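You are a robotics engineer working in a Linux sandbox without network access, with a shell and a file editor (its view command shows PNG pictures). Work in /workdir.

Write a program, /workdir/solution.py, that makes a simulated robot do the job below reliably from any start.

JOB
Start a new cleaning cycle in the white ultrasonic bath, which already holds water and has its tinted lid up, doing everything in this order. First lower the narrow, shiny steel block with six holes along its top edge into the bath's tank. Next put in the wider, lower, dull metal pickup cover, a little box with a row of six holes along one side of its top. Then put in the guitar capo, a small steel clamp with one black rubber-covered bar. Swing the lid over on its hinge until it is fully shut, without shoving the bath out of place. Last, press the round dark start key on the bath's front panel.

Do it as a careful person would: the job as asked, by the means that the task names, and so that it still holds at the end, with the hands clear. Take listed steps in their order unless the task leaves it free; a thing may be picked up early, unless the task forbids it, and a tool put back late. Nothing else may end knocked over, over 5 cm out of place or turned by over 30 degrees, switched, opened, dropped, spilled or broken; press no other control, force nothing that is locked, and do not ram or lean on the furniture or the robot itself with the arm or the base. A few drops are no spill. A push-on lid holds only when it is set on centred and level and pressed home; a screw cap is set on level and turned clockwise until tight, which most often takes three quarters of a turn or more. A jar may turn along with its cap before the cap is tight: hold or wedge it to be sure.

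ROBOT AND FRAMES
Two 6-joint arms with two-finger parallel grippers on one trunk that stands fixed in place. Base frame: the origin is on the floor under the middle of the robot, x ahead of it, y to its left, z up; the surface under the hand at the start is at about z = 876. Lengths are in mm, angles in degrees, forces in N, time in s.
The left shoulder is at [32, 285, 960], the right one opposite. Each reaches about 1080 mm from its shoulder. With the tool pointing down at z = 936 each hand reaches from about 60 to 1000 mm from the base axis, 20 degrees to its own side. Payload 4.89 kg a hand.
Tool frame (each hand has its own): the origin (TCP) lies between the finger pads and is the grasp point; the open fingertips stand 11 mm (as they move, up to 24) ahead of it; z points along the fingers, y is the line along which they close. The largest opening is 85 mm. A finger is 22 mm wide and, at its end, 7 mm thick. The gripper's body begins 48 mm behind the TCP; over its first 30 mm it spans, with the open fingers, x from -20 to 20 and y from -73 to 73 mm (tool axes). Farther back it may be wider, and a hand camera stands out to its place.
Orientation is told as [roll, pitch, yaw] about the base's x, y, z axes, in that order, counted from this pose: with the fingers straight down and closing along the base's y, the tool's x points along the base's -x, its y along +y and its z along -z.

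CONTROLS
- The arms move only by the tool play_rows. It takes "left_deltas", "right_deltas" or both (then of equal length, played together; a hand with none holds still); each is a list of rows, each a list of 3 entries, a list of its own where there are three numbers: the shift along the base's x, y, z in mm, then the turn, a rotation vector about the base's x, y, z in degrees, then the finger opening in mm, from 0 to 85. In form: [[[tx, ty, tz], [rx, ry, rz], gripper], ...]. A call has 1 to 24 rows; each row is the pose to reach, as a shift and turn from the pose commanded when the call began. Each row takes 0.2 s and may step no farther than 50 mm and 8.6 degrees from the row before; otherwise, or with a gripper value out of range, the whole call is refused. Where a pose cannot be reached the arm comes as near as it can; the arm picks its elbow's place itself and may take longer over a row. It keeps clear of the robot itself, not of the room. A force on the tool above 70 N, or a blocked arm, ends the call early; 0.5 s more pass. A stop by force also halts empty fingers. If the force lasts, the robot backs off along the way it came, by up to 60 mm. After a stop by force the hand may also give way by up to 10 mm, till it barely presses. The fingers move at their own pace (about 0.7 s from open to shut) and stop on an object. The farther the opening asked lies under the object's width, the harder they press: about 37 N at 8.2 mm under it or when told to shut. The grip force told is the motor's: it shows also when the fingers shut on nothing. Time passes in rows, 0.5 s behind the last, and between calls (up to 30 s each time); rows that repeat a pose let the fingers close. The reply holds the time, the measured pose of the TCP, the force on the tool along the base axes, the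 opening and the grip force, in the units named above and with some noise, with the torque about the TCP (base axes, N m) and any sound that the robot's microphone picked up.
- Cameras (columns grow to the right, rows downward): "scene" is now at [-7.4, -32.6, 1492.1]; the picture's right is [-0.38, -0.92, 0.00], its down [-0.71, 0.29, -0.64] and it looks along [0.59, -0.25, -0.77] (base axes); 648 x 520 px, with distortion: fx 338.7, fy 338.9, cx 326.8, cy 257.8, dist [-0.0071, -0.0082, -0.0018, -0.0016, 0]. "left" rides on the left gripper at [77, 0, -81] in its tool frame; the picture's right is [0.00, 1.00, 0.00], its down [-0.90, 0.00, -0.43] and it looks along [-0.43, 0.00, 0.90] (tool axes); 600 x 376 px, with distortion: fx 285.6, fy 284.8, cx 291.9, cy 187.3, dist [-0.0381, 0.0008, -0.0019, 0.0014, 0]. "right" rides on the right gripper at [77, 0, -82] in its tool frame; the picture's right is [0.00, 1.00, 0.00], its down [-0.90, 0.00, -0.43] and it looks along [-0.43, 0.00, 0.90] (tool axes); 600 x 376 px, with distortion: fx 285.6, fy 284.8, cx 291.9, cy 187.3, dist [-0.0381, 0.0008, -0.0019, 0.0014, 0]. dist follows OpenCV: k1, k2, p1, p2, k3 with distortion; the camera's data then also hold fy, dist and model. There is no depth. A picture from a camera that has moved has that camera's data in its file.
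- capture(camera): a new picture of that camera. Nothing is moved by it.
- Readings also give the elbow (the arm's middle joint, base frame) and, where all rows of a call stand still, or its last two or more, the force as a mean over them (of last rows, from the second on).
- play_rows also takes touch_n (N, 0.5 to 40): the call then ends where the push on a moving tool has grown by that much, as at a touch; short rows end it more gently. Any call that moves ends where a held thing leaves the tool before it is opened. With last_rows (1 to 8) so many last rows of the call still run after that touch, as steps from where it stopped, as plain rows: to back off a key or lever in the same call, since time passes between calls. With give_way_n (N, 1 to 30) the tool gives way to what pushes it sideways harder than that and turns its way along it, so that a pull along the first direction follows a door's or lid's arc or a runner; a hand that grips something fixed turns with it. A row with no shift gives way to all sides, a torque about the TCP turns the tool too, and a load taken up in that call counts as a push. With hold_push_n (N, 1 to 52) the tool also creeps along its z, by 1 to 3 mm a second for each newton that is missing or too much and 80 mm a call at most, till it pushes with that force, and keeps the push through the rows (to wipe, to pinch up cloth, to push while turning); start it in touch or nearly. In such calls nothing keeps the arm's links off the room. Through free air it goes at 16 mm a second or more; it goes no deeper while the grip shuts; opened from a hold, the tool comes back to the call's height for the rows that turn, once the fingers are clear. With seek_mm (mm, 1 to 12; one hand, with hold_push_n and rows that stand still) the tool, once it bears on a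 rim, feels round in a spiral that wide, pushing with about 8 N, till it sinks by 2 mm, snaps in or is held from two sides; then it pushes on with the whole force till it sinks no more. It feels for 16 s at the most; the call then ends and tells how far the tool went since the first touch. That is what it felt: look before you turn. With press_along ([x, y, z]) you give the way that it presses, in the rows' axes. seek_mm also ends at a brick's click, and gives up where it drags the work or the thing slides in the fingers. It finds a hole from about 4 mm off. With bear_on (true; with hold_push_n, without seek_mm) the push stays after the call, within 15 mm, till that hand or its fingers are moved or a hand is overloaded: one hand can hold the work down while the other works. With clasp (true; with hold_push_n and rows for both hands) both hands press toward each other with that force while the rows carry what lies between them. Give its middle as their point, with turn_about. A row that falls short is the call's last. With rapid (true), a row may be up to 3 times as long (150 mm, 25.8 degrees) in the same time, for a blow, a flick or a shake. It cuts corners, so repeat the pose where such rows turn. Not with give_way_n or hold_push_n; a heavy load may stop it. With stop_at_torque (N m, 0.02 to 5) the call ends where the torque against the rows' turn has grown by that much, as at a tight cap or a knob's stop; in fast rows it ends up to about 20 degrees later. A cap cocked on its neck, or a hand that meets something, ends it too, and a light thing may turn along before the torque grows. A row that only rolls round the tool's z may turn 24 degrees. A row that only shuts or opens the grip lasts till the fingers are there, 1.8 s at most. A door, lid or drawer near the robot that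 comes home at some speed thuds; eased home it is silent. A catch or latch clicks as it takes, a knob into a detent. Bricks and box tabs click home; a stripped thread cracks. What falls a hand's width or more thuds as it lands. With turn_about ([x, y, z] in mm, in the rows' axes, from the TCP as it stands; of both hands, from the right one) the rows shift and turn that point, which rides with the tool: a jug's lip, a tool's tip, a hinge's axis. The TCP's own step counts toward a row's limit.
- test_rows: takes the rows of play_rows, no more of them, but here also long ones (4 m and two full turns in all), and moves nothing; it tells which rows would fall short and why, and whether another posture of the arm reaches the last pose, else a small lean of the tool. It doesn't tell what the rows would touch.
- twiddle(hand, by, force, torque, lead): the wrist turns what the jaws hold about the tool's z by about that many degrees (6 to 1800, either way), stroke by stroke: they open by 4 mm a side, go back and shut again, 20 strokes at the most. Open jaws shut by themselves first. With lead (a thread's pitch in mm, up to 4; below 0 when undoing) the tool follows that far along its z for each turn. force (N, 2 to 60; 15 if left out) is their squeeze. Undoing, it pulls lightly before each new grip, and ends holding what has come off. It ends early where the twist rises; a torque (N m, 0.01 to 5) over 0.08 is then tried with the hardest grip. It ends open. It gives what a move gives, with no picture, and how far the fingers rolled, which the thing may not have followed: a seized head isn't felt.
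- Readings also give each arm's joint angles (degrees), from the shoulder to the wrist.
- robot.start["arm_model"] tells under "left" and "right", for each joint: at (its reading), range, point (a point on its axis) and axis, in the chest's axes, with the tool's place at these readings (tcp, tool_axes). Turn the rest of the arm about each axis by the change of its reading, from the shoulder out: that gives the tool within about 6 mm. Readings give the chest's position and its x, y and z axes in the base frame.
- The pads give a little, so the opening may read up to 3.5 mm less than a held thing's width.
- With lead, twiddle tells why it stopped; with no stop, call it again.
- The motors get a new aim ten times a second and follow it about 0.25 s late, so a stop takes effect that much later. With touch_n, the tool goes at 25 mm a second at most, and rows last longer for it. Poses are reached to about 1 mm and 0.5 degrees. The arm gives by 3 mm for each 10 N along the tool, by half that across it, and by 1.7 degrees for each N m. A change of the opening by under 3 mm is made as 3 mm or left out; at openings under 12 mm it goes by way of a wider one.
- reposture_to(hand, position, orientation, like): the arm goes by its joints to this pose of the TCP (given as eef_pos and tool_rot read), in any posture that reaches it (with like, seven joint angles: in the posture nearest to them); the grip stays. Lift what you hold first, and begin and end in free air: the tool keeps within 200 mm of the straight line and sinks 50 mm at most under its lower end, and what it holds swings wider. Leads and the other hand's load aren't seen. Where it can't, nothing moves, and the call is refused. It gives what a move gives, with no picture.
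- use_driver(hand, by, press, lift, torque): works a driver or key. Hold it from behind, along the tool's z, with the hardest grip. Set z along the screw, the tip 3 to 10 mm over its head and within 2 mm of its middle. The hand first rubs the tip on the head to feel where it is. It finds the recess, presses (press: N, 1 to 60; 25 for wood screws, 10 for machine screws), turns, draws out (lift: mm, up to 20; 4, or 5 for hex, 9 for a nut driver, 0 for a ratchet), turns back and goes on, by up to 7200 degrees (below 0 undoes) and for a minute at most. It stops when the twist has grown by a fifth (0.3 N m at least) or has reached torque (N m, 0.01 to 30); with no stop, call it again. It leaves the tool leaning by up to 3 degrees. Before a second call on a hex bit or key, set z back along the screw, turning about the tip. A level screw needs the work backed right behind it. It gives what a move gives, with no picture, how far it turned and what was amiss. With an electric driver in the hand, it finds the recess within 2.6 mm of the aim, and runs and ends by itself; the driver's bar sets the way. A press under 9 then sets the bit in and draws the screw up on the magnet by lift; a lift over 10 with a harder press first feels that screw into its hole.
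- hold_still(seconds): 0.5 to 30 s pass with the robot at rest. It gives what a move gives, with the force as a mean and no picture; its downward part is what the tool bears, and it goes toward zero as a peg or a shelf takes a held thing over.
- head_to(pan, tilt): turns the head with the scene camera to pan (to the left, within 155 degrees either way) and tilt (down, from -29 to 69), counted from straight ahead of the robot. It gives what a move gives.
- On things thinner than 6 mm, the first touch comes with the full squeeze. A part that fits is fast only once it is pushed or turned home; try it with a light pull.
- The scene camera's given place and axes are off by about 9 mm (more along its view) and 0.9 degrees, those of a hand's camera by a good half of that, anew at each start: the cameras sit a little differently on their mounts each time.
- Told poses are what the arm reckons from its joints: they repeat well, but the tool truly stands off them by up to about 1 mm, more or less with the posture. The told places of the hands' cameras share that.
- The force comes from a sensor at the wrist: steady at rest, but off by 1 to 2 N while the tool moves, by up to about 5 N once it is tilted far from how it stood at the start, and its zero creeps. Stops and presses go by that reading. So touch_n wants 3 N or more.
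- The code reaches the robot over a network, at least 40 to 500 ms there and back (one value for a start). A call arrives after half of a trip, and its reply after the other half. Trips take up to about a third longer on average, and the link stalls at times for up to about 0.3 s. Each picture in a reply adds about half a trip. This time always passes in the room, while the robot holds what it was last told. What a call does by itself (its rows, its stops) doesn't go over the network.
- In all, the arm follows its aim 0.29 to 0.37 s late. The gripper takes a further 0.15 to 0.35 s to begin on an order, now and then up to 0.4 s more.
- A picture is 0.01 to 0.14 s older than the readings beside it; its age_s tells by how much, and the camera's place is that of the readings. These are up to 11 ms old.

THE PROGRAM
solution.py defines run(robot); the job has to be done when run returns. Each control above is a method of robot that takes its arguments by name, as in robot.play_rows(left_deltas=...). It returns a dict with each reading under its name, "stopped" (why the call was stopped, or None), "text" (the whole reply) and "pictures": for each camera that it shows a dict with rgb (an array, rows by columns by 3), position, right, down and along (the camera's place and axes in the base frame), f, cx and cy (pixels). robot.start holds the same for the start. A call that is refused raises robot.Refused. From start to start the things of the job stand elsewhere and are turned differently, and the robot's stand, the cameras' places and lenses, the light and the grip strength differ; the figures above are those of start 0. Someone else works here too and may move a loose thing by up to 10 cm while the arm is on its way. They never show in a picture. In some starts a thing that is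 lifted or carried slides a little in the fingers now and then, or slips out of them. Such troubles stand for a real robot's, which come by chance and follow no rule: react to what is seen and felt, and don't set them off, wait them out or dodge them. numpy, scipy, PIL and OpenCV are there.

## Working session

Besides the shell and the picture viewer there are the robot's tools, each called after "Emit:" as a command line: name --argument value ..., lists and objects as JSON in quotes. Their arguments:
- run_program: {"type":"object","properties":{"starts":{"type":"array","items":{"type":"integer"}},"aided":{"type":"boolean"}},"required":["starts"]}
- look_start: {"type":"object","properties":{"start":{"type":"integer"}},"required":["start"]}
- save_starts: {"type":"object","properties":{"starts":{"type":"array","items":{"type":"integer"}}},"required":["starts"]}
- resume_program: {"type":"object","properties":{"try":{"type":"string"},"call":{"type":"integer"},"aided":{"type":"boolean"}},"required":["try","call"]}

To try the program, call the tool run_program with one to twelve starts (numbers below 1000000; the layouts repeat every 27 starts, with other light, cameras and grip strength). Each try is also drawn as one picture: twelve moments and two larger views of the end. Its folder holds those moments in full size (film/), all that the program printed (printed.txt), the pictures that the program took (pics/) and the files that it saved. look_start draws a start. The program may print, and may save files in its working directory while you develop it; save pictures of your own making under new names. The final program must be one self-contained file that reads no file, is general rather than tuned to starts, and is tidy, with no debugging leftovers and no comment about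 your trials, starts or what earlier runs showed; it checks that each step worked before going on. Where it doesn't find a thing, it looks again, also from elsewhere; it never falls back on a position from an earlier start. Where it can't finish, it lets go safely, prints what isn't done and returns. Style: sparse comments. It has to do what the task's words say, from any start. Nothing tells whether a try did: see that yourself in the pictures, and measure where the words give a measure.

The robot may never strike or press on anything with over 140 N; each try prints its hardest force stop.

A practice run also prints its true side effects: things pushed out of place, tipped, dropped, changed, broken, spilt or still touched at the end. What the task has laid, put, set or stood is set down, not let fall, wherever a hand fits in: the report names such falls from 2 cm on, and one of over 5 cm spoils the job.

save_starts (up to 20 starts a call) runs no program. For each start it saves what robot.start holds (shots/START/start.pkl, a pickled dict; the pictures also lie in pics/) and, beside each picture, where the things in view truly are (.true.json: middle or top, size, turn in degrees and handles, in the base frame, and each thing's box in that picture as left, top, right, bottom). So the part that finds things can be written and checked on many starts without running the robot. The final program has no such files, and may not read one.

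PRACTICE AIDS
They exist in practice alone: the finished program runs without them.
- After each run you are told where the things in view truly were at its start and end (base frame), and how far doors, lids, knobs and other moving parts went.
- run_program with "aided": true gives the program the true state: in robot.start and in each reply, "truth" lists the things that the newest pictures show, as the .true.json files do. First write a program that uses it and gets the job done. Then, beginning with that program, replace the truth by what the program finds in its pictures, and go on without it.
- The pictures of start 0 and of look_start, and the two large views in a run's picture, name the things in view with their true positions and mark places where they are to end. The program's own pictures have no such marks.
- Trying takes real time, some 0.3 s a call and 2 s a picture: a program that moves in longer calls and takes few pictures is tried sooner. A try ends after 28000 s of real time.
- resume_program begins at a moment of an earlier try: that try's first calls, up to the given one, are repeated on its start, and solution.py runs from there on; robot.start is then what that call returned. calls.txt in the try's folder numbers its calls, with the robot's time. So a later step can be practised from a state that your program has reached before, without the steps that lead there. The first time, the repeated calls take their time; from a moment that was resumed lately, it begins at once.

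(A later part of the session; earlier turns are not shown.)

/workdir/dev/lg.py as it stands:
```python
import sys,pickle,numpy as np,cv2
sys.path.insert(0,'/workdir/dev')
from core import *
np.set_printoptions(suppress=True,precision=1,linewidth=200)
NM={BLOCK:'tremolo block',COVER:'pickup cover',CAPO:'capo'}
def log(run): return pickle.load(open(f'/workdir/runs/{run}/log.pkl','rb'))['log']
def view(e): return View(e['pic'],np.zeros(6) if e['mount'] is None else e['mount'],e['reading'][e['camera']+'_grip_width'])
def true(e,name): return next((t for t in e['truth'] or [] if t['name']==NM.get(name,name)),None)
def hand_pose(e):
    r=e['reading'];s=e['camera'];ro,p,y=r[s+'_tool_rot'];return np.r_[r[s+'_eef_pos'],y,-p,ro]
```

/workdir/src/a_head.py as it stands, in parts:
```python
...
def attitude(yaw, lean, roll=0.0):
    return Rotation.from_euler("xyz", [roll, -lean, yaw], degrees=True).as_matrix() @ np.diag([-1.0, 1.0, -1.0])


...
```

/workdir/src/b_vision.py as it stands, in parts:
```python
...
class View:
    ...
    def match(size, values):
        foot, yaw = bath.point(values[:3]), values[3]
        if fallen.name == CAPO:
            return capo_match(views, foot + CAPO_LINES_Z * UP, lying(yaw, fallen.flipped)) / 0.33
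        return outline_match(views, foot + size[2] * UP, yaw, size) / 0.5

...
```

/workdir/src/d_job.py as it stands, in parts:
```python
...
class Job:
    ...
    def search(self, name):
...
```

```bash
cd /workdir; cat src/b_vision.py
```

```text
# Pictures

def blur(image, sigma):
    return cv2.GaussianBlur(image, (0, 0), sigma)


def band(image, fine, coarse):
    return blur(image, fine) - blur(image, coarse)


def sample(image, uv):
    flat = np.asarray(uv, np.float32).reshape(-1, uv.shape[-2], 2)
    return cv2.remap(image, flat, None, cv2.INTER_LINEAR).reshape(uv.shape[:-1] + image.shape[2:])


def shrunk(mask, size):
    return cv2.erode(mask.astype(np.uint8), np.ones((size, size)), borderValue=0)


def peak_offset(before, peak, after):
    return (after - before) / (4 * peak - 2 * before - 2 * after + 1e-9)


def climb(score, start, steps):
    options = dict(initial_simplex=np.vstack([start, start + np.diag(steps)]), xatol=0.05, fatol=1e-3, maxfev=400)
    best = minimize(lambda values: -score(values), start, method="Nelder-Mead", options=options)
    return best.x, -best.fun


class View:
    """A hand camera's picture; mount is the camera's correction (shift, turn) in its own axes."""

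    def __init__(self, picture, mount, opening, holding=False):
        self.rgb = picture["rgb"].astype(np.float32)
        self.log, self.blue = np.log(self.rgb.mean(2) + 12), np.log(self.rgb[..., 2] + 12)
        self.tones = blur(self.rgb, 0.6) / np.percentile(self.rgb, 90, axis=(0, 1)).astype(np.float32)
        self.K = np.array([[picture["f"], 0, picture["cx"]], [0, picture["fy"], picture["cy"]], [0, 0, 1]])
        self.dist = np.array(picture["dist"], float)
        u, _, vt = np.linalg.svd(np.array([picture[key] for key in ("right", "down", "along")], float).T)
        self.told = np.array(picture["position"], float), u @ vt
        self.correct(mount)
        rows, columns = np.indices(self.log.shape)
        side = np.abs(columns - picture["cx"])
        fingers = (rows > 218) & (side > 1.1 * opening - 22) & (side < 1.3 * opening + 55 + 1.5 * (rows - 218))
        load = holding & (rows > 150) & (side < 1.6 * opening + 15)
        self.clear = (~fingers & ~load).astype(np.float32)

    def correct(self, mount):
        position, axes = self.told
        self.position, self.axes = position + axes @ mount[:3], axes @ turn(mount[3:])

    def project(self, points):
        local = (points - self.position) @ self.axes
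        depth = np.maximum(local[..., 2], 1e-3)
        x, y = local[..., 0] / depth, local[..., 1] / depth
        r2 = np.minimum(x * x + y * y, 4)
        k1, k2, p1, p2, k3 = self.dist
        radial = 1 + r2 * (k1 + r2 * (k2 + r2 * k3))
        u = x * radial + 2 * p1 * x * y + p2 * (r2 + 2 * x * x)
        v = y * radial + p1 * (r2 + 2 * y * y) + 2 * p2 * x * y
        return np.stack([u, v], -1) * self.K.diagonal()[:2] + self.K[:2, 2]

    def bearings(self, uv):
        flat = cv2.undistortPoints(np.asarray(uv, float).reshape(-1, 1, 2), self.K, self.dist)[:, 0]
        return np.c_[flat, np.ones(len(flat))]

    def on_level(self, uv, z):
        rays = self.bearings(uv) @ self.axes.T
        return self.position + rays * ((z - self.position[2]) / np.minimum(rays[:, 2], -1e-3))[:, None]

    def shows(self, uv):
        return sample(self.clear, uv) > 0.99


def match_on_bench(a, b, grid, reach):
    maps = []
    for view in (a, b):
        uv = view.project(grid)
        valid = view.shows(uv) & (np.linalg.norm(grid - view.position, axis=2) < 480)
        maps.append((band(sample(view.log, uv), 1.2, 6), valid))
    (first, first_valid), (second, second_valid) = maps
    inner = shrunk(first_valid & second_valid, 41 + 2 * reach)
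    corners = cv2.goodFeaturesToTrack(first, 120, 1e-4, 14, mask=inner, blockSize=15)
    pairs, wide = [], 18 + reach
    for u, v in [] if corners is None else corners[:, 0].astype(int):
        score = cv2.matchTemplate(second[v - wide:v + wide + 1, u - wide:u + wide + 1],
                                  first[v - 18:v + 19, u - 18:u + 19], cv2.TM_CCOEFF_NORMED)
        row, column = np.unravel_index(score.argmax(), score.shape)
        if score.max() < 0.6 or min(row, column) == 0 or max(row, column) == 2 * reach:
            continue
        local = score[row - 1:row + 2, column - 1:column + 2].astype(float)
        slope = np.array([local[1, 2] - local[1, 0], local[2, 1] - local[0, 1]]) / 2
        mixed = (local[2, 2] + local[0, 0] - local[0, 2] - local[2, 0]) / 4
        bend = -np.array([[np.diff(local[1], 2)[0], mixed], [mixed, np.diff(local[:, 1], 2)[0]]])
        if np.linalg.eigvalsh(bend)[0] > 0.012:
            shift = np.array([column, row]) - reach + np.linalg.solve(bend, slope)
            pairs.append([a.project(grid[v, u]), b.project(grid[v, u] + [*shift, 0])])
    pairs = np.array(pairs)
    return (a, b, a.bearings(pairs[:, 0]), b.bearings(pairs[:, 1])) if len(pairs) else None


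def calibrate(views, centre):
    """The camera's mounting error and the bench's height, from marks on the bench seen in several pictures."""
    def misses(values):
        for view in views:
            view.correct(values[:6])
        errors = [(values - start) / [12, 12, 12, 1.5, 1.5, 1.5, 12]]
        for a, b, first, second in matches:
            rays = [first @ a.axes.T, second @ b.axes.T]
            rays = [ray[:, :2] / ray[:, 2:] for ray in rays]
            hits = [view.position[:2] + ray * (values[6] - view.position[2]) for view, ray in zip((a, b), rays)]
            gap, parallax = hits[0] - hits[1], rays[0] - rays[1]
            parallax /= np.linalg.norm(parallax, axis=1)[:, None]
            errors += [gap[:, 0] * parallax[:, 1] - gap[:, 1] * parallax[:, 0], 0.7 * (gap * parallax).sum(1)]
        return np.concatenate(errors)

    values = start = np.r_[np.zeros(6), centre[2]]
    for reach, scales in ((24, (4, 1.5, 0.6)), (5, (0.35,))):
        grid = level_grid([*centre[:2], values[6]], 330, 1.0)
        matches = [match for a, b in itertools.combinations(views, 2) if (match := match_on_bench(a, b, grid, reach))]
        if sum(len(match[2]) for match in matches) < 40:
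            return None
        for scale in scales:
            values = least_squares(misses, values, loss="cauchy", f_scale=scale, x_scale=[5, 5, 5, 1, 1, 1, 5]).x
        errors = misses(values)
    return (values[:6], values[6]) if np.median(np.abs(errors)) < 0.6 else None


def surface_points(views, bench):
    """Points on whatever stands on the bench, by sweeping level planes through pictures from nearby places."""
    def mean(image):
        return cv2.blur(image, (7, 7))

    def spread(image):
        return np.sqrt(np.maximum(mean(image ** 2), 0))

    details = [band(view.log, 0.7, 3) for view in views]
    pixels = np.stack(np.indices(details[0].shape)[::-1], -1)[::4, ::4] + 1.5
    points, step = [], 4e-5
    for view, detail in zip(views, details):
        rays = (view.bearings(pixels) @ view.axes.T).reshape(*pixels.shape[:2], 3)
        rays /= -np.minimum(rays[..., 2:], -0.1)
        nearness = np.arange(1 / 1300, 1 / max(130, view.position[2] - bench - 200), step)
        own_spread, scores = spread(detail), []
        for level in nearness:
            score = view.clear
            for other, other_detail in zip(views, details):
                if other is not view:
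                    uv = cv2.resize(other.project(view.position + rays / level).astype(np.float32), detail.shape[::-1])
                    warped = sample(other_detail, uv)
                    agreement = mean(detail * warped) / (own_spread * spread(warped) + 2e-5)
                    score = np.minimum(score, agreement * sample(other.clear, uv))
            scores.append(score[2::4, 2::4].copy())
        scores = np.array(scores)
        best = scores[1:-1].argmax(0) + 1
        before, peak, after = (np.take_along_axis(scores, best[None] + i, 0)[0] for i in (-1, 0, 1))
        rival = np.where(np.abs(np.arange(len(scores))[:, None, None] - best) > 4, scores, 0).max(0)
        sure = (peak > np.max([rival + 0.15, before, after], axis=0)) & (peak > 0.7) & (np.minimum(before, after) > 0.3)
        level = nearness[best] + step * peak_offset(before, peak, after)
        points.append(view.position + rays[sure] / level[sure, None])
    points = np.vstack(points)
    squat = points * [1, 1, 0.6]
    return points[cKDTree(squat).query_ball_point(squat, 7, return_length=True) >= 7]


def edge(a, b, lighter, count=14):
    """Points along an edge, each with the edge's direction and the way to its lighter side."""
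    a, b = np.array(a, float), np.array(b, float)
    along = (b - a) / np.linalg.norm(b - a)
    return np.array([[point, along, lighter] for point in np.linspace(a, b, count)])


def contrast(view, edges, origin, axes, reach=1.2):
    """The step in each colour across the edges, and which of their points the picture shows."""
    points, along, lighter = np.moveaxis(edges @ axes.T, 1, 0)
    uv, ahead, aside = view.project(np.stack([points, points + along, points + lighter]) + origin)
    normal = (ahead - uv) @ [[0, 1], [-1, 0]]
    normal *= (reach * np.sign((normal * (aside - uv)).sum(1)) / (np.linalg.norm(normal, axis=1) + 1e-9))[:, None]
    shown = view.shows(uv + normal) & view.shows(uv - normal)
    return (sample(view.tones, uv + normal) - sample(view.tones, uv - normal)) * shown[:, None], shown


# The block and the cover

def dark_spots(view, origin, axes, half):
    step, sigma = 0.7, 1.8
    grid = level_grid(np.zeros(3), half, step) @ axes.T + origin
    uv = view.project(grid)
    smooth = blur(sample(view.log, uv), sigma)
    xx, yy, xy = (cv2.Sobel(smooth, -1, *order) / 4 for order in ((2, 0), (0, 2), (1, 1)))
    pit = ((xx + yy) / 2 - np.hypot((xx - yy) / 2, xy)) * sigma ** 2 * shrunk(view.shows(uv), 7)
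    rows, columns = np.nonzero((pit == cv2.dilate(pit, np.ones((7, 7)))) & (pit > 0.03))
    shift = [peak_offset(pit[rows - j, columns - i], pit[rows, columns], pit[rows + j, columns + i])
             for i, j in ((1, 0), (0, 1))]
    return grid[rows, columns] + step * np.transpose(shift) @ axes[:, :2].T, pit[rows, columns]


def hole_rows(view, origin, axes, half):
    """Rows of just six evenly spaced holes, as they appear on a plane near them."""
    spots, shade = dark_spots(view, origin, axes, half)
    if len(spots) < 6:
        return []
    tree, rows = cKDTree(spots), []
    pairs = tree.query_pairs(6.4 * HOLE_PITCH, output_type="ndarray")
    pairs = pairs[np.linalg.norm(spots[pairs[:, 0]] - spots[pairs[:, 1]], axis=1) > 4 * HOLE_PITCH]
    first, last = spots[pairs[:, :1]], spots[pairs[:, 1:]]
    gaps, index = tree.query(first + (last - first) * (np.arange(-1, 7) / 5)[:, None])
    even = gaps[:, 1:7].max(1) < 0.8
    for gap, row in zip(gaps[even], index[even]):
        level = np.median(shade[row[1:7]])
        longer = any(gap[end] < 1.5 and shade[row[end]] > 0.5 * level for end in (0, 7))
        if level > 0.085 and shade[row[1:7]].min() > 0.35 * level and not longer:
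            rows.append(spots[row[1:7]])
    return rows


@functools.cache
def rectangle(length, width):
    x, y = length / 2, width / 2
    return np.vstack([edge((3 - x, s * y, 0), (x - 3, s * y, 0), (0, s, 0)) for s in (1, -1)]
                     + [edge((s * x, 3 - y, 0), (s * x, y - 3, 0), (s, 0, 0)) for s in (1, -1)])


def outline_match(views, top, yaw, size):
    steps = np.array([contrast(view, rectangle(*size[:2]), top, about_z(yaw))[0] for view in views])
    sides = np.linalg.norm(steps.reshape(len(views), 4, -1, 3).mean(2), axis=2)
    return float(np.tanh(sides / 0.25).mean())


def find_boxes(views, near, half):
    """The block and the cover where their holes face up; the holes' pitch gives their height."""
    rows, count = [], np.arange(6) - 2.5
    for view in views:
        for holes in hole_rows(view, near + 27 * UP, np.eye(3), half):
            pitch = count @ holes / (count @ count)
            middle = view.position + (holes.mean(0) - view.position) * HOLE_PITCH / np.linalg.norm(pitch)
            rows.append((middle, heading(pitch)))
    parts = []
    while rows:
        same = [np.linalg.norm(row[0] - rows[0][0]) < 12 for row in rows]
        middle = np.mean([row[0] for row in itertools.compress(rows, same)], axis=0)
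        yaw = rows[0][1] + np.mean([wrap(row[1] - rows[0][1], 180) for row in itertools.compress(rows, same)])
        rows = [row for row, used in zip(rows, same) if not used]
        options = []
        for name, facing, offset in ((BLOCK, yaw, 0), (COVER, yaw, COVER_HOLES_Y), (COVER, yaw + 180, COVER_HOLES_Y)):
            top = middle - about_z(facing) @ [0, offset, 0]
            part = Part(name, top - SIZES[name][2] * UP, wrap(facing), SIZES[name])
            off_ground = min(0.2, abs(part.foot[2] - near[2]) / 60)
            options.append((outline_match(views, top, facing, part.size) - off_ground, part))
        match, part = max(options, key=lambda option: option[0])
        if match > 0.25 and part.foot[2] > near[2] - 11:
            parts.append(part)
    return parts


# The capo

def drawn(strokes, points):
    cover = np.zeros(points.shape[:-1])
    for line, width in strokes:
        for a, b in itertools.pairwise(np.array(line, float)):
            share = np.clip((points[..., :2] - a) @ (b - a) / np.sum((b - a) ** 2), 0, 1)
            gap = np.linalg.norm(points[..., :2] - a - share[..., None] * (b - a), axis=-1)
            cover = np.maximum(cover, np.clip(width / 2 - gap + 0.5, 0, 1))
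    return cover.astype(np.float32)


def likeness(a, b):
    a, b = a - a.mean(), b - b.mean()
    return float(a @ b / np.sqrt((a @ a) * (b @ b) + 1e-12))


def capo_guesses(view, centre, half):
    step = 1.25
    grid, window = level_grid(centre, half + 40, step), level_grid(np.zeros(3), 40, step)
    uv, room = view.project(grid), len(window) // 2
    ridges = np.tanh(band(sample(view.blue, uv), 0.8, 2.2) / 0.15) * shrunk(view.shows(uv), 7)
    energy = np.sqrt(cv2.blur(ridges ** 2, window.shape[:2]) + 0.01)[room:-room, room:-room]
    guesses = []
    for yaw, flipped in itertools.product(range(0, 360, 6), (False, True)):
        shape = band(drawn(CAPO_STEEL, window @ lying(yaw, flipped)), 0.9, 2.2)
        score = cv2.matchTemplate(ridges, shape / np.linalg.norm(shape), cv2.TM_CCORR) / energy
        row, column = np.unravel_index(score.argmax(), score.shape)
        guesses.append((score.max(), grid[row + room, column + room], yaw, flipped))
    return [guess[1:] for guess in sorted(guesses, key=lambda guess: -guess[0])[:5]]


@functools.cache
def capo_pattern():
    window = level_grid(np.zeros(3), 42, 1.0)
    steel, rubber = drawn(CAPO_STEEL, window), drawn(CAPO_RUBBER, window)
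    return window, band(steel, 0.9, 2.8), (blur(steel, 2.5) > 0.04) & (blur(rubber, 1) < 0.2)


def capo_match(views, centre, axes):
    """How well the capo's steel lines, which are bright in blue on any ground, show at this pose."""
    window, shape, near = capo_pattern()
    total = 0.0
    for view in views:
        uv = view.project(window @ axes.T + centre)
        used = near & view.shows(uv)
        if used.sum() > 0.5 * near.sum():
            seen = np.tanh(band(sample(view.blue, uv), 0.6, 2.8) / 0.25)
            total += likeness(seen[used], shape[used]) * np.sqrt(used.sum() / near.sum())
    return total / len(views)


def find_capo(views, near, half):
    best, found = 0.58, []
    for centre, yaw, flipped in capo_guesses(views[0], near + CAPO_LINES_Z * UP, half):
        values, match = climb(lambda v: capo_match(views, v[:3], lying(v[3], flipped)),
                              np.r_[centre, yaw], [1.5, 1.5, 3, 3])
        if match > best:
            best, found = match, [Part(CAPO, values[:3] - CAPO_LINES_Z * UP, wrap(values[3]), SIZES[CAPO], flipped)]
    return found


def find_part(name, views, near, half):
    parts = [part for part in (find_capo if name == CAPO else find_boxes)(views, near, half) if part.name == name]
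    return min(parts, key=lambda part: np.linalg.norm(part.foot - near), default=None)


# Parts that have fallen

def find_on_rim(fallen, views, bath):
    """A part that has slipped onto the bath's front rim, where it lies turned much as it was held."""
    def match(size, values):
        foot, yaw = bath.point(values[:3]), values[3]
        if fallen.name == CAPO:
            return capo_match(views, foot + CAPO_LINES_Z * UP, lying(yaw, fallen.flipped)) / 0.33
        return outline_match(views, foot + size[2] * UP, yaw, size) / 0.5

    middle = np.array([FRONT_RIM, bath.local(fallen.foot)[1], TANK_RIM, fallen.yaw])
    starts = middle + list(itertools.product(range(-12, 13, 3), range(-21, 22, 3), [0], (-7, 0, 7)))
    best, found = 1.0, None
    for size in [fallen.size] if fallen.name == CAPO else TOPPLED_SIZES[fallen.name]:
        score = functools.partial(match, size)
        values, peak = climb(score, max(starts, key=score), [1.5, 1.5, 2, 3])
        if peak > best and (np.abs(values - middle) < [17, 26, 9, 20]).all():
            foot = bath.point([*values[:2], TANK_RIM])
            best, found = peak, replace(fallen, foot=foot, yaw=values[3], size=size, on_rim=True)
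    return found


def greyness(views, grid, unseen):
    """Near one on metal or rubber, near zero on the ground about it."""
    total = count = 0
    for view in views:
        uv = view.project(grid)
        red, _, blue = np.moveaxis(np.log(sample(view.rgb, uv) + 6), 2, 0)
        shown = view.shows(uv)
        if shown.any():
            tint, shine = (level - np.median(level[shown]) for level in (blue - red, red))
            total, count = total + shown * np.clip(np.maximum(2.5 * tint, 1.5 * shine - 0.5), 0, 1), count + shown
    return np.where(count, total / np.maximum(count, 1), np.full(grid.shape[:2], unseen)).astype(np.float32)


def find_toppled(name, views, last, bath, least, earlier, former):
    """A grey patch of the part's outline that shows no holes and is new since the part lay at its former place."""
    near, options = np.array([min(last[0], bath.foot[0] - 220), last[1], bath.foot[2]]), []
    for size in TOPPLED_SIZES[name]:
        grid, (x, y, z) = level_grid(near, 220, 2.0), np.array(size) / 2
        grey = greyness(views, grid + z * UP, 0.5)
        old = greyness(earlier, grid + z * UP, 0.0) * (np.linalg.norm(grid - former, axis=2) > 50)
        new, scores = grey - old, []
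        for yaw in range(0, 180, 4):
            u, v, _ = np.moveaxis(level_grid(np.zeros(3), 50, 2.0) @ about_z(yaw), 2, 0)
            along, across = np.abs(u) < x, np.abs(v) < y
            zones = [(np.abs(s * u - x - 6) < 4) & across for s in (1, -1)]
            zones += [(np.abs(s * v - y - 6) < 4) & along for s in (1, -1)]
            sides = [cv2.filter2D(grey, -1, zone / zone.sum()) for zone in zones]
            inside = cv2.filter2D(new, -1, (along & across) / (along & across).sum())
            scores.append(inside - (np.max(sides, axis=0) + np.mean(sides, axis=0)) / 2)
        best, yaws = np.max(scores, axis=0), 4.0 * np.argmax(scores, axis=0)
        for index in zip(*np.nonzero((best == cv2.dilate(best, np.ones((31, 31)))) & (best > least))):
            if bath.leaves_room(grid[index]) and not find_boxes(views, grid[index], 45):
                options.append((best[index], Part(name, grid[index], yaws[index], size, toppled=True)))
    return max(options, key=lambda option: option[0], default=(0, None))[1]


# The bath

@functools.cache
def bath_edges(lid_up):
    edges = [edge((-67.5, -85, 4), (-67.5, 85, 4), UP), edge((-67.5, 7, 33.5), (-67.5, 52, 33.5), UP, 8),
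             edge((-67.5, 55.2, 18), (-67.5, 55.2, 32), (0, 1, 0), 6),
             edge((-67.5, 4.7, 18), (-67.5, 4.7, 32), (0, -1, 0), 6)]
    edges += [edge((-65, s * 95, 8), (-65, s * 95, 98), (0, -s, 0), 10) for s in (1, -1)]
    for angle in range(0, 360, 30):
        _, out, along = turn([angle, 0, 0]).T
        edges.append([[KEY + [1, 0, 0] + 8.8 * out, along, out]])
    if lid_up:
        edges += [edge((x, -70, 102), (x, 70, 102), (np.sign(x), 0, 0)) for x in (-54.5, 52.3)]
        for s in (1, -1):
            edges += [edge((-50, s * 83, 102), (45, s * 83, 102), (0, s, 0)),
                      edge((-60, s * 94.5, 102), (60, s * 94.5, 102), (0, -s, 0)),
                      edge((67.5, s * 30, 102), (67.5, s * 85, 102), (-1, 0, 0), 7)]
    return np.vstack(edges)


def fit_bath(view, guess, lid_up, spread):
    """The bath near a guess, and how well its edges show."""
    def score(values, reach):
        steps, shown = contrast(view, edges, np.r_[values[:2], guess.foot[2]], about_z(values[2]), reach)
        return np.tanh(steps[:, 2] / 0.4).sum() / max(shown.sum(), 0.5 * len(edges))

    edges, pivot = bath_edges(lid_up), guess.point(DISPLAY)
    starts = [np.r_[(pivot - about_z(guess.yaw + yaw) @ (DISPLAY + [x, y, 0]))[:2], guess.yaw + yaw]
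              for x, y, yaw in itertools.product(*(np.arange(-s, s + 1, 4) for s in spread))]
    values = max(starts, key=lambda start: score(start, 3))
    for reach in (2.5, 1.2):
        values, match = climb(lambda v: score(v, reach), values, [2, 2, 1.5])
    return match, Bath(np.r_[values[:2], guess.foot[2]], values[2])


def find_bath(view, bench, lid_up, last=None):
    """The best fit among the last known place and those where cyan digits glow."""
    red, green, blue = np.moveaxis(view.rgb, 2, 0)
    glow = blur(np.clip(np.minimum(green, blue) - red - 10, 0, None) * (view.rgb.max(2) > 150), 4) * view.clear
    rows, columns = np.nonzero((glow == cv2.dilate(glow, np.ones((41, 41)))) & (glow > 2))
    fits = [fit_bath(view, last, lid_up, (8, 8, 4))] if last else []
    for i in np.argsort(-glow[rows, columns])[:3]:
        patches, _ = ndimage.label(glow > 0.3 * glow[rows[i], columns[i]])
        middle = ndimage.center_of_mass(patches == patches[rows[i], columns[i]])[::-1]
        guess = Bath(view.on_level([middle], bench + DISPLAY[2])[0] - DISPLAY, 0.0)
        fits.append(fit_bath(view, guess, lid_up, (8, 12, 40)))
    return max(fits, key=lambda fit: fit[0], default=(0.0, None))


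def panel_match(view, reference, bath):
    """How much the bath's front panel still looks as in an earlier picture."""
    y, z = np.meshgrid(np.arange(-110.0, 111), np.arange(-10.0, 55))
    grid = bath.point(np.stack([0 * y - BATH_HALF[0], y, z], -1))
    maps = []
    for each in (view, reference):
        uv = each.project(grid)
        maps.append((band(sample(each.log, uv), 1.5, 5), shrunk(each.shows(uv), 9) > 0))
    (now, now_shown), (then, then_shown) = maps
    used = now_shown & then_shown
    shifts = itertools.product((-2, 0, 2), repeat=2)
    return max(likeness(np.roll(now, shift, (0, 1))[used], then[used]) for shift in shifts)


def tank_shades(view, bath):
    """The far half of the tank, which the front wall does not hide."""
    grid = level_grid([0, 0, TANK_FLOOR + 13], 70, 1.0)[:, 82:116]
    return blur(sample(view.log, view.project(bath.point(grid))), 1.8)


def changed_share(before, after):
    change = after - before
    return float((np.abs(change - np.median(change)) > 0.1).mean())


def lid_angle(view, bath, angles):
    rim = np.vstack([edge((-135, -85, 1), (-135, 85, 1), (-1, 0, 0), 28)]
                    + [edge((-130, s * 94, 1), (-30, s * 94, 1), (0, s, 0)) for s in (1, -1)])
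    scores = []
    for angle in angles:
        steps, _ = contrast(view, rim, bath.point(HINGE), about_z(bath.yaw) @ turn([0, angle, 0]), 1.5)
        scores.append(np.tanh(steps[:, 0] / 0.2).mean())
    return max(scores), angles[np.argmax(scores)]
```

```bash
cd /workdir; cat src/z_dev.py; cat dev/t_top4.py
```

```text
import pickle, sys, time
DROPS = 0
RIM = 0
NEAR = 1
class Spy:
    def __init__(self, robot):
        self.r, self.start, self.Refused, self.log, self.last, self.T = robot, robot.start, robot.Refused, [], {}, {}
        self.drops, self.rng = {}, np.random.default_rng(int(robot.start["pictures"]["scene"]["rgb"].sum()))
        self.f = open("trace.txt", "w"); self.n = 0; self.t = 0
        self.last = {k: v for k, v in robot.start.items() if k not in ("pictures", "truth", "text")}
    def say(self, *a): print(*a, file=self.f, flush=True)
    def tag(self):
        f, names = sys._getframe(2), []
        while f:
            if "self" in f.f_locals and isinstance(f.f_locals["self"], Job) and f.f_code.co_name not in ("attempt", "carry"): names.append(f.f_code.co_name)
            f = f.f_back
        return "<".join(names[:2])
    def note(self, r):
        for t in r.get("truth") or []:
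            if t["name"] in ("tremolo block", "pickup cover", "capo", "ultrasonic bath", "bath lid", "start key"):
                s = (t["centre"], t.get("yaw"), t.get("tilt"), t.get("now"))
                if self.T.get(t["name"]) != s: self.say("      TRUE", t["name"], *[x for x in s if x is not None])
                self.T[t["name"]] = s
    def test_rows(self, **k):
        r = self.r.test_rows(**k); self.n += 1
        if "short" in r["text"]: "least_lean" in self.tag() or self.say("   test", self.tag(), r["text"][:110])
        return r
    def play_rows(self, **k):
        s = "left" if "left_deltas" in k else "right"; hand = JOB.main if s == "left" else JOB.helper; rows = k[s + "_deltas"]
        if DROPS and hand.held and "touch_n" not in k and self.tag() in ("lower<load", "set_down<fetch") and self.drops.get(hand.held.part.name, 0) < DROPS and len(rows) > 3:
            at = int(self.rng.integers(0, 26))
            if at < len(rows) and (JOB.at_tank != hand.held.part.name or len(rows) > 12 or at < 3):
                self.drops[hand.held.part.name] = self.drops.get(hand.held.part.name, 0) + 1
                rows = rows[:at] + [[r[0], r[1], hand.held.width + 25] for r in rows[at:at + 3]]
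                r = self.r.play_rows(**{s + "_deltas": rows}); self.n += 2; self.say("FORCED DROP", hand.held.part.name, at, JOB.bath.local(np.array(r[s + "_eef_pos"])).round())
                k = {s + "_deltas": [[[0, 0, 0], [0, 0, 0], 0]] * 4}; self.n -= 1
        if NEAR and hand.held and JOB.at_tank == hand.held.part.name and "touch_n" not in k and self.tag() == "lower<load" and self.drops.get(hand.held.part.name, 0) < NEAR and len(rows) > 6:
            held = hand.held; self.drops[held.part.name] = self.drops.get(held.part.name, 0) + 1
            yaw = self.rng.choice([0, 0, 0, 60, -60]); x = self.rng.uniform(-125, -106) + 18 * abs(np.sin(np.radians(yaw))); y = self.rng.uniform(-70, 55)
            goal = JOB.bath.pose(np.array([x, y, 120]) - about_z(yaw) @ held.offset, held.lean if yaw == 0 else 14, yaw)
            rr = hand.rows(hand.path([goal, goal, goal], 20, 8))[s + "_deltas"]
            rr += [[rr[-1][0], rr[-1][1], held.width + 22]] * 4
            r = self.r.play_rows(**{s + "_deltas": rr}); self.n += 1; self.say("FORCED NEAR DROP", held.part.name, round(x), round(y), yaw)
            k = {s + "_deltas": [[[0, 0, 0], [0, 0, 0], 0]] * 4}
        if RIM and hand.held and JOB.at_tank == hand.held.part.name and "touch_n" not in k and self.tag() == "lower<load" and self.drops.get(hand.held.part.name, 0) < RIM and len(rows) > 6:
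            held = hand.held; self.drops[held.part.name] = self.drops.get(held.part.name, 0) + 1
            x = self.rng.uniform(-63, -52); slot = {BLOCK: 32, COVER: -8, CAPO: 4}[held.part.name]
            goal = JOB.bath.pose(np.array([x, slot, 116]) - held.offset, held.lean)
            rr = hand.rows(hand.path([goal, goal, goal], 20, 8))[s + "_deltas"]
            rr += [[rr[-1][0], rr[-1][1], held.width + 22]] * 4 + [[list(np.add(rr[-1][0], [0, 0, z])), rr[-1][1], held.width + 22] for z in (15, 35)]
            r = self.r.play_rows(**{s + "_deltas": rr}); self.n += 1; self.say("FORCED RIM DROP", held.part.name, round(x, 1))
            k = {s + "_deltas": [[[0, 0, 0], [0, 0, 0], 0]] * 4}
        r = self.r.play_rows(**k); self.n += 1
        self.last.update({k: v for k, v in r.items() if k not in ("pictures", "truth", "text")})
        heard = [l for l in r["text"].split("\n") if l.startswith("heard")]
        for l in r["text"].split("\n"):
            if l and not l.startswith(("t:", "left_", "right_", "chest ", "head pan", "left joints allow", "right joints allow", "heard", "stopped in row")) and l != getattr(self, "odd", None): self.say("  ODD", f"#{self.n}", self.tag(), l[:260]); self.odd = l
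        self.say(f"#{self.n} {r['t']:.1f} {self.tag()} {s[0]}", r[s + "_eef_pos"], r[s + "_tool_rot"], "F", r[s + "_wrist_force"], "w", r[s + "_grip_width"], r[s + "_grasp_force"], (r["stopped"] or "")[:150], *heard)
        self.note(r)
        return r
    def capture(self, camera):
        r = self.r.capture(camera=camera); self.n += 1
        self.say(f"#{self.n} pic {len(self.log)} {self.tag()}"); self.note(r)
        hand = [h for h in (JOB.main, JOB.helper) if h.side == camera][0]
        self.log.append(dict(tag=self.tag(), camera=camera, pic=r["pictures"][camera], truth=r.get("truth"), reading=dict(self.last), mount=hand.mount, z=JOB.bench,
                             held=hand.held and dict(vars(hand.held), part=vars(hand.held.part)), bath=JOB.bath and vars(JOB.bath)))
        return r
    def __getattr__(self, n): return getattr(self.r, n)

def brief(x):
    if isinstance(x, (tuple, list)): return "(" + " ".join(brief(v) for v in x) + ")"
    if hasattr(x, "__dataclass_fields__"): return brief(list(vars(x).values()))
    if isinstance(x, (np.ndarray, float, np.floating)): return str(np.round(x, 2))
    return str(x)

def spied(f, name):
    def g(*a, **k):
        r = f(*a, **k); SPY.say("   ", name, brief(r)); return r
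    return g

real_run, real_init = run, Job.__init__
def init(self, robot):
    global JOB
    JOB = self; real_init(self, robot)
Job.__init__ = init
for n in [n for n in ("calibrate", "find_part", "find_bath", "lid_angle", "panel_match", "changed_share", "find_toppled", "find_on_rim") if n in globals()]: globals()[n] = spied(globals()[n], n)
for n in ("plan", "free_spot", "least_lean", "drag_clear"): setattr(Job, n, spied(getattr(Job, n), n))
Clutter.room = spied(Clutter.room, "room")
real_survey = Job.survey
def survey(self):
    real_survey(self); SPY.say("    lane", brief([self.bath.local(p) for p in self.lane]))
Job.survey = survey
real_search = Job.search
def search(self, name):
    try: return real_search(self, name)
    except Trouble:
        SPY.lost = vars(SPY).get("lost", 0) + 1
        if (DROPS or RIM or NEAR) and SPY.lost > 1: raise SystemExit("lost " + name)
        raise
real_fetch = Job.fetch
def fetch(self, name, lean):
    try: return real_fetch(self, name, lean)
    except Trouble as e:
        if (DROPS or RIM or NEAR) and "no way" in str(e): raise SystemExit("no way " + name)
        raise
Job.fetch = fetch
Job.search = search
real_trouble = Trouble.__init__
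Trouble.__init__ = lambda self, m: (SPY.say("!!! TROUBLE", m), real_trouble(self, m))[1]

def run(robot):
    global SPY
    np.set_printoptions(suppress=True, linewidth=200)
    SPY = Spy(robot)
    try: real_run(SPY)
    except SystemExit as e: print(e)
    finally: pickle.dump(dict(start=robot.start, log=SPY.log), open("log.pkl", "wb"))
from lg import *
import glob,os,multiprocessing as mp
def cands(name,views,near,earlier,former,bath,modes):
    out={m:[] for m in modes}
    for size in TOPPLED_SIZES[name]:
        grid,(x,y,z)=level_grid(near,220,2.0),np.array(size)/2
        grey=greyness(views,grid+z*UP,0.5); old=greyness(earlier,grid+z*UP,0.0)*(np.linalg.norm(grid-former,axis=2)>50)
        loc=(grid-bath.foot)@about_z(bath.yaw); grey=grey*~((loc[...,0]>-BATH_HALF[0]-2)&(np.abs(loc[...,1])<BATH_HALF[1]+8))
        for m in modes:
            new=grey-old*m[1]; ring=np.clip(grey-old*m[0],0,1); scores=[]
            for yaw in range(0,180,4):
                u,v,_=np.moveaxis(level_grid(np.zeros(3),50,2.0)@about_z(yaw),2,0)
                along,across=np.abs(u)<x,np.abs(v)<y
                zones=[(np.abs(s*u-x-6)<4)&across for s in (1,-1)]+[(np.abs(s*v-y-6)<4)&along for s in (1,-1)]
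                sides=[cv2.filter2D(ring,-1,zone/zone.sum()) for zone in zones]
                inside=cv2.filter2D(new,-1,(along&across)/(along&across).sum())
                scores.append(inside-(np.max(sides,axis=0)+np.mean(sides,axis=0))/2)
            best=np.max(scores,axis=0)
            for i in zip(*np.nonzero((best==cv2.dilate(best,np.ones((31,31))))&(best>0.15))):
                if bath.leaves_room(grid[i]) and not find_boxes(views,grid[i],45): out[m].append((best[i],grid[i]))
    return out
MODES=[(0,1),(0.5,1)]
def one(run):
    try: L=log(run)
    except Exception: return []
    res=[];seen=set()
    lane=[view(e) for e in L if e['tag'].startswith('survey')][:3]; before={}
    for i,e in enumerate(L[:-2]):
        if not(all(x['tag'].startswith('inspect') for x in L[i:i+3])) or not e['bath']: continue
        bath=Bath(**e['bath']); views=[view(x) for x in L[i:i+3]]
        for name in NM:
            t=true(L[i+1],name)
            if not t: continue
            c=np.array(t['centre'],float); cam=views[0].position
            if not 45<views[1].position[0]-cam[0]+3<52: continue
            if np.linalg.norm(c[:2]-cam[:2]-[70,0])>130 or c[2]>e['z']+25 or bath.covers(c): continue
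            if t['tilt']<30:
                if name not in before: before[name]=(views,np.r_[c[:2],e['z']])
                continue
            if (name==CAPO or name==BLOCK) and t['tilt']>150 or name not in before or (name,*(c//30)) in seen: continue
            seen.add((name,*(c//30)))
            o=cands(name,views,np.r_[min(c[0],bath.foot[0]-220),c[1],e['z']],lane+before[name][0],before[name][1],bath,MODES)
            s=f"{run[-12:]} {name[:5]} {bath.local(c).round()} t{t['tilt']:.0f}"
            for m in MODES:
                tr=[b for b,p in o[m] if np.linalg.norm(p[:2]-c[:2])<12]; fa=[b for b,p in o[m] if np.linalg.norm(p[:2]-c[:2])>45]
                s+=f" | {max(tr,default=0):.2f} {max(fa,default=0):.2f}"
            if o[MODES[0]] and max(fa,default=0)>.3: s+=str([(round(float(b),2),bath.local(p)[:2].round().tolist()) for b,p in o[MODES[0]] if b>.3 and np.linalg.norm(p[:2]-c[:2])>45][:2])
            res.append(s)
    return res
runs=[os.path.basename(os.path.dirname(p)) for p in sorted(glob.glob('/workdir/runs/0[23]*/trace.txt')) if 'find_toppled' in open(p).read()]
with mp.Pool(os.cpu_count()) as P:
    for r in P.map(one,runs):
        for s in r: print(s)
```

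```bash
cd /workdir; cat dev/lg.py; ls runs | wc -l; ls runs | tail -40 | tr '\n' ' '; grep -n "pick" runs/032*400/trace.txt | head -20; ls runs/032* | head -30
```

```text
import sys,pickle,numpy as np,cv2
sys.path.insert(0,'/workdir/dev')
from core import *
np.set_printoptions(suppress=True,precision=1,linewidth=200)
NM={BLOCK:'tremolo block',COVER:'pickup cover',CAPO:'capo'}
def log(run): return pickle.load(open(f'/workdir/runs/{run}/log.pkl','rb'))['log']
def view(e): return View(e['pic'],np.zeros(6) if e['mount'] is None else e['mount'],e['reading'][e['camera']+'_grip_width'])
def true(e,name): return next((t for t in e['truth'] or [] if t['name']==NM.get(name,name)),None)
def hand_pose(e):
    r=e['reading'];s=e['camera'];ro,p,y=r[s+'_tool_rot'];return np.r_[r[s+'_eef_pos'],y,-p,ro]
159
031_start522 031_start523 031_start525 031_start532 032_start526 032_start527 032_start528 032_start529 032_start530 032_start531 032_start533 032_start534 032_start535 032_start536 032_start537 032_start538 033_start526 033_start535 033_start540 033_start541 033_start542 033_start543 034_start535 034_start540 034_start542 034_start543 034_start544 034_start545 035_start546 035_start547 035_start548 035_start549 035_start550 035_start551 036_start548 036_start549 036_start550 036_start551 036_start552 036_start553 runs/032_start526:
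calls.txt
film
film.png
pics
printed.txt
solution.py

runs/032_start527:
calls.txt
film
film.png
pics
printed.txt
solution.py

runs/032_start528:
calls.txt
film
film.png
pics
printed.txt
solution.py

runs/032_start529:
calls.txt
film
film.png
pics
printed.txtgrep: runs/032*400/trace.txt: No such file or directory
```

```bash
cd /workdir; ls runs/*/trace.txt | sed 's/runs\///; s/\/trace.txt//' | tr '\n' ' '; echo; grep -n "pick<\|find_bath" runs/036_start553/trace.txt | head -50
```

```text
008_start108 008_start111 009_start112 009_start113 009_start114 009_start115 009_start116 009_start117 009_start118 009_start119 009_start120 009_start121 009_start122 009_start123 015_start115 015_start119 015_start121 016_start116 016_start118 016_start120 016_start124 016_start125 016_start126 016_start127 016_start128 016_start129 016_start130 016_start131 016_start132 017_start109 017_start110 017_start130 017_start132 017_start133 017_start134 017_start136 017_start137 018_start109 018_start110 018_start130 018_start132 018_start134 018_start137 019_start110 019_start134 019_start138 019_start139 019_start140 019_start141 019_start142 019_start143 021_start200 026_start300 026_start301 026_start302 026_start303 026_start304 026_start305 026_start306 026_start307 026_start320 026_start321 026_start322 026_start323 028_start407 030_start407 030_start524 030_start532 031_start513 031_start514 031_start516 031_start517 031_start518 031_start519 031_start520 031_start521 031_start522 031_start523 031_start525 031_start532 033_start526 033_start535 033_start540 033_start541 033_start542 033_start543 034_start535 034_start540 034_start542 034_start543 034_start544 034_start545 035_start546 035_start547 035_start548 035_start549 035_start550 035_start551 036_start548 036_start549 036_start550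 036_start551 036_start552 036_start553 
21:    find_bath (0.83 ([963.55  37.11 875.33] -0.57))
24:    find_bath (0.85 ([960.23  38.55 875.33] -0.35))
27:    find_bath (0.95 ([959.2   38.86 875.33] -0.22))
46:#43 56.3 pick<fetch l [423.1, -123.2, 982.0] [0.1, -28.6, 33.1] F [-1.3, -0.1, 0.3] w 31.5 0.0 
49:#45 57.5 pick<fetch l [422.8, -124.1, 976.9] [-0.1, -29.2, 33.7] F [-1.5, 0.1, 0.3] w 31.5 0.0 
50:#46 60.5 pick<fetch l [422.6, -124.4, 926.3] [-0.1, -29.2, 33.7] F [-1.2, -0.2, 0.1] w 31.5 0.0 
51:#47 62.2 pick<fetch l [422.5, -124.4, 926.2] [0.4, -29.0, 33.0] F [-1.5, -0.2, 0.3] w 14.1 23.9 
84:    find_bath (0.95 ([959.49  38.54 875.33] -0.19))
97:#83 112.4 pick<fetch l [421.9, -124.2, 981.6] [-0.2, -31.1, 33.7] F [-1.5, 0.5, 0.3] w 32.3 0.0 
100:#85 113.5 pick<fetch l [423.2, -124.8, 976.5] [-0.3, -31.1, 33.7] F [-1.2, 0.2, 0.8] w 32.3 0.2 
101:#86 116.3 pick<fetch l [422.3, -124.8, 927.3] [0.2, -30.8, 33.5] F [-1.2, -0.1, 0.2] w 32.3 0.1 
102:#87 118.1 pick<fetch l [422.3, -124.8, 927.3] [0.2, -30.9, 33.5] F [-1.1, -0.2, 0.2] w 14.1 23.8 
121:    find_bath (0.95 ([959.31  38.8  875.33] -0.16))
135:#112 155.5 pick<fetch l [484.8, 26.2, 961.7] [-0.2, -30.8, 85.8] F [-1.4, -0.1, 1.0] w 56.5 0.1 
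138:#114 156.6 pick<fetch l [485.7, 25.7, 957.5] [-0.2, -30.8, 85.3] F [-1.5, 0.3, 0.7] w 56.5 0.0 
139:#115 159.6 pick<fetch l [485.0, 25.3, 907.2] [0.4, -31.0, 85.0] F [-1.0, -0.2, 0.6] w 56.5 0.1 
140:#116 161.3 pick<fetch l [485.0, 25.2, 907.2] [0.3, -31.2, 85.0] F [-0.9, -0.2, 0.2] w 38.0 23.5 
174:#146 196.6 pick<fetch l [819.7, 137.4, 962.5] [0.0, -31.1, -23.1] F [-0.2, -0.3, 0.7] w 56.5 0.1 
177:#148 197.7 pick<fetch l [819.4, 137.6, 957.1] [0.0, -31.1, -23.6] F [-0.1, -0.4, 0.4] w 56.5 0.1 
178:  ODD #149 pick<fetch the left forearm leant on something, up to 75 N
179:  ODD #149 pick<fetch hardest press of base, trunk or arm so far: 74 N
180:  ODD #149 pick<fetch stops so far: 1
181:#149 201.0 pick<fetch l [808.5, 136.0, 945.1] [0.4, -31.7, -23.9] F [0.0, 0.0, -0.3] w 56.5 0.1 stopped in row 8 (left hand): the arm was blocked (forearm on something outside); the commanded pose is now the measured one
221:  ODD #174 pick<fetch hardest press of base, trunk or arm so far: 74 N
222:  ODD #174 pick<fetch stops so far: 1
223:#174 224.8 pick<fetch l [819.4, 137.8, 962.2] [0.0, -30.9, -23.5] F [-0.4, -0.1, 0.3] w 56.5 0.0 
226:  ODD #176 pick<fetch hardest press of base, trunk or arm so far: 74 N
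227:  ODD #176 pick<fetch stops so far: 1
228:#176 225.9 pick<fetch l [819.9, 136.5, 956.8] [-0.1, -30.8, -23.5] F [-0.1, -0.2, 0.7] w 56.5 0.1 
229:  ODD #177 pick<fetch the left forearm leant on something, up to 74 N
230:  ODD #177 pick<fetch hardest press of base, trunk or arm so far: 74 N
231:  ODD #177 pick<fetch stops so far: 2
232:#177 228.8 pick<fetch l [811.7, 134.8, 949.1] [0.4, -32.0, -23.8] F [0.2, -0.2, 0.0] w 56.5 0.0 stopped in row 8 (left hand): the arm was blocked (forearm on something outside); the commanded pose is now the measured one
318:  ODD #209 pick<fetch hardest press of base, trunk or arm so far: 74 N
319:  ODD #209 pick<fetch stops so far: 2
320:#209 266.6 pick<fetch l [807.5, 143.0, 959.8] [-0.1, 0.3, -23.3] F [0.5, 0.4, 1.2] w 56.5 0.0 
323:  ODD #211 pick<fetch hardest press of base, trunk or arm so far: 74 N
324:  ODD #211 pick<fetch stops so far: 2
325:#211 267.7 pick<fetch l [808.3, 142.2, 955.3] [-0.1, -0.2, -23.3] F [0.4, -0.5, 0.3] w 56.5 0.0 
326:  ODD #212 pick<fetch the left forearm leant on something, up to 32 N
327:  ODD #212 pick<fetch hardest press of base, trunk or arm so far: 74 N
328:  ODD #212 pick<fetch stops so far: 2
329:#212 270.7 pick<fetch l [806.9, 138.5, 910.8] [0.1, -0.7, -24.1] F [0.4, 0.2, 0.9] w 56.5 0.1 
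420:  ODD #245 pick<fetch hardest press of base, trunk or arm so far: 74 N
421:  ODD #245 pick<fetch stops so far: 2
422:#245 308.4 pick<fetch l [806.1, 143.6, 962.2] [-0.2, -16.0, -23.5] F [0.1, -0.1, 0.8] w 56.5 0.0 
425:  ODD #247 pick<fetch hardest press of base, trunk or arm so far: 74 N
426:  ODD #247 pick<fetch stops so far: 2
427:#247 309.5 pick<fetch l [806.6, 143.3, 957.1] [0.3, -16.0, -23.7] F [-0.5, -0.3, 0.8] w 56.5 0.0 
428:  ODD #248 pick<fetch the left forearm leant on something, up to 46 N
```

```bash
cd /workdir/dev; cat > t_wr.py <<'E'
from lg import *
import glob,re
rows=[]
for p in sorted(glob.glob('/workdir/runs/0[123]*/trace.txt')):
    bath=None;drop=False
    for l in open(p):
        m=re.search(r'find_bath \(([\d.]+) \(\[(.*?)\]',l)
        if m and float(m[1])>.6: bath=np.array(m[2].split(),float)
        if 'FORCED' in l or 'slipped' in l: drop=True
        m=re.match(r'#\d+ [\d.]+ pick<fetch (.) (\[.*?\]) (\[.*?\]) F .* w ([\d.]+) ([\d.]+)',l)
        if m and float(m[5])>10 and bath is not None:
            P=np.array(eval(m[2]));ro,pi,y=eval(m[3]);w=P-300*attitude(y,-pi,ro)[:,2]-bath
            rows.append((w[0],w[1],drop,p[14:26],m[1],(P-bath).round(),round(y),round(-pi)))
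rows.sort(key=lambda r:-r[0])
print(len(rows))
for r in rows:
    if r[0]>-420 and r[1]>-20: print(round(r[0]),round(r[1]),*r[2:])
E
python t_wr.py
```

```text
434
-139 35 True 033_start543 l [-56.  31. 167.] -3 16
-151 31 True 035_start550 l [-163.  -84.   39.] -96 23
-153 32 True 035_start550 l [-164.  -85.   39.] -96 23
-165 57 True 033_start542 l [-46.  41. 166.] -7 24
-173 -2 True 034_start545 l [-56.   4. 131.] 3 23
-176 27 True 033_start542 l [-52.   9. 131.] -8 25
-177 35 True 034_start535 l [-59.  32. 156.] 0 23
-178 -2 True 033_start541 l [-60.   1. 130.] 2 23
-179 -4 True 034_start545 l [-62.  -5. 137.] 1 23
-179 11 True 034_start544 l [-63.  10. 132.] 0 23
-184 -7 True 034_start535 l [-67.  -7. 136.] 0 23
-192 67 True 033_start542 l [-65.  45. 166.] -10 25
-192 60 True 033_start542 l [-66.  44. 167.] -7 25
-194 28 True 033_start543 l [-77.  31. 167.] 1 23
-195 29 True 033_start543 l [-78.  32. 167.] 0 23
-202 56 True 036_start552 l [-131.   15.   29.] -28 16
-211 -1 True 033_start526 l [-56.   1. 131.] 1 31
-212 97 True 036_start551 l [-125.   13.   28.] -44 24
-215 84 True 035_start546 l [-151.  137.   42.] 39 16
-228 18 True 035_start550 l [-124.  -33.   31.] -26 23
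-230 7 True 036_start549 l [-112.   11.   51.] 2 23
-230 -8 True 036_start549 l [-114.  -14.   33.] -3 23
-230 46 True 036_start551 l [-125.  -19.   26.] -31 24
-232 81 True 036_start552 l [-127.   15.   30.] -32 24
-236 0 True 036_start550 l [-127.  -39.   28.] -20 23
-246 86 True 034_start535 l [-142.   30.   28.] -28 23
-258 4 True 018_start132 l [-141.  -14.   30.] -9 23
-262 -8 True 019_start134 l [-145.   -2.   32.] 2 23
-280 -7 True 019_start142 l [-163.   16.   51.] 10 23
-295 81 True 018_start132 l [-181.   50.   49.] -14 23
-306 92 True 036_start553 l [-171.   36.   32.] -22 29
-335 28 True 017_start132 l [-219.   37.   30.] 5 23
-371 113 True 018_start137 l [-238.   84.   29.] -12 27
-373 46 True 035_start546 l [-247.   49.   49.] 2 25
-376 13 True 019_start142 l [-367.   95.   26.] 84 16
-380 36 True 018_start130 l [-265.   18.   32.] -9 23
-407 131 True 017_start137 l [-289.   62.   50.] -31 27
-411 101 True 026_start304 l [-295.  107.   52.] 3 23
-419 53 True 033_start541 l [-303.   70.   29.] 8 23
```

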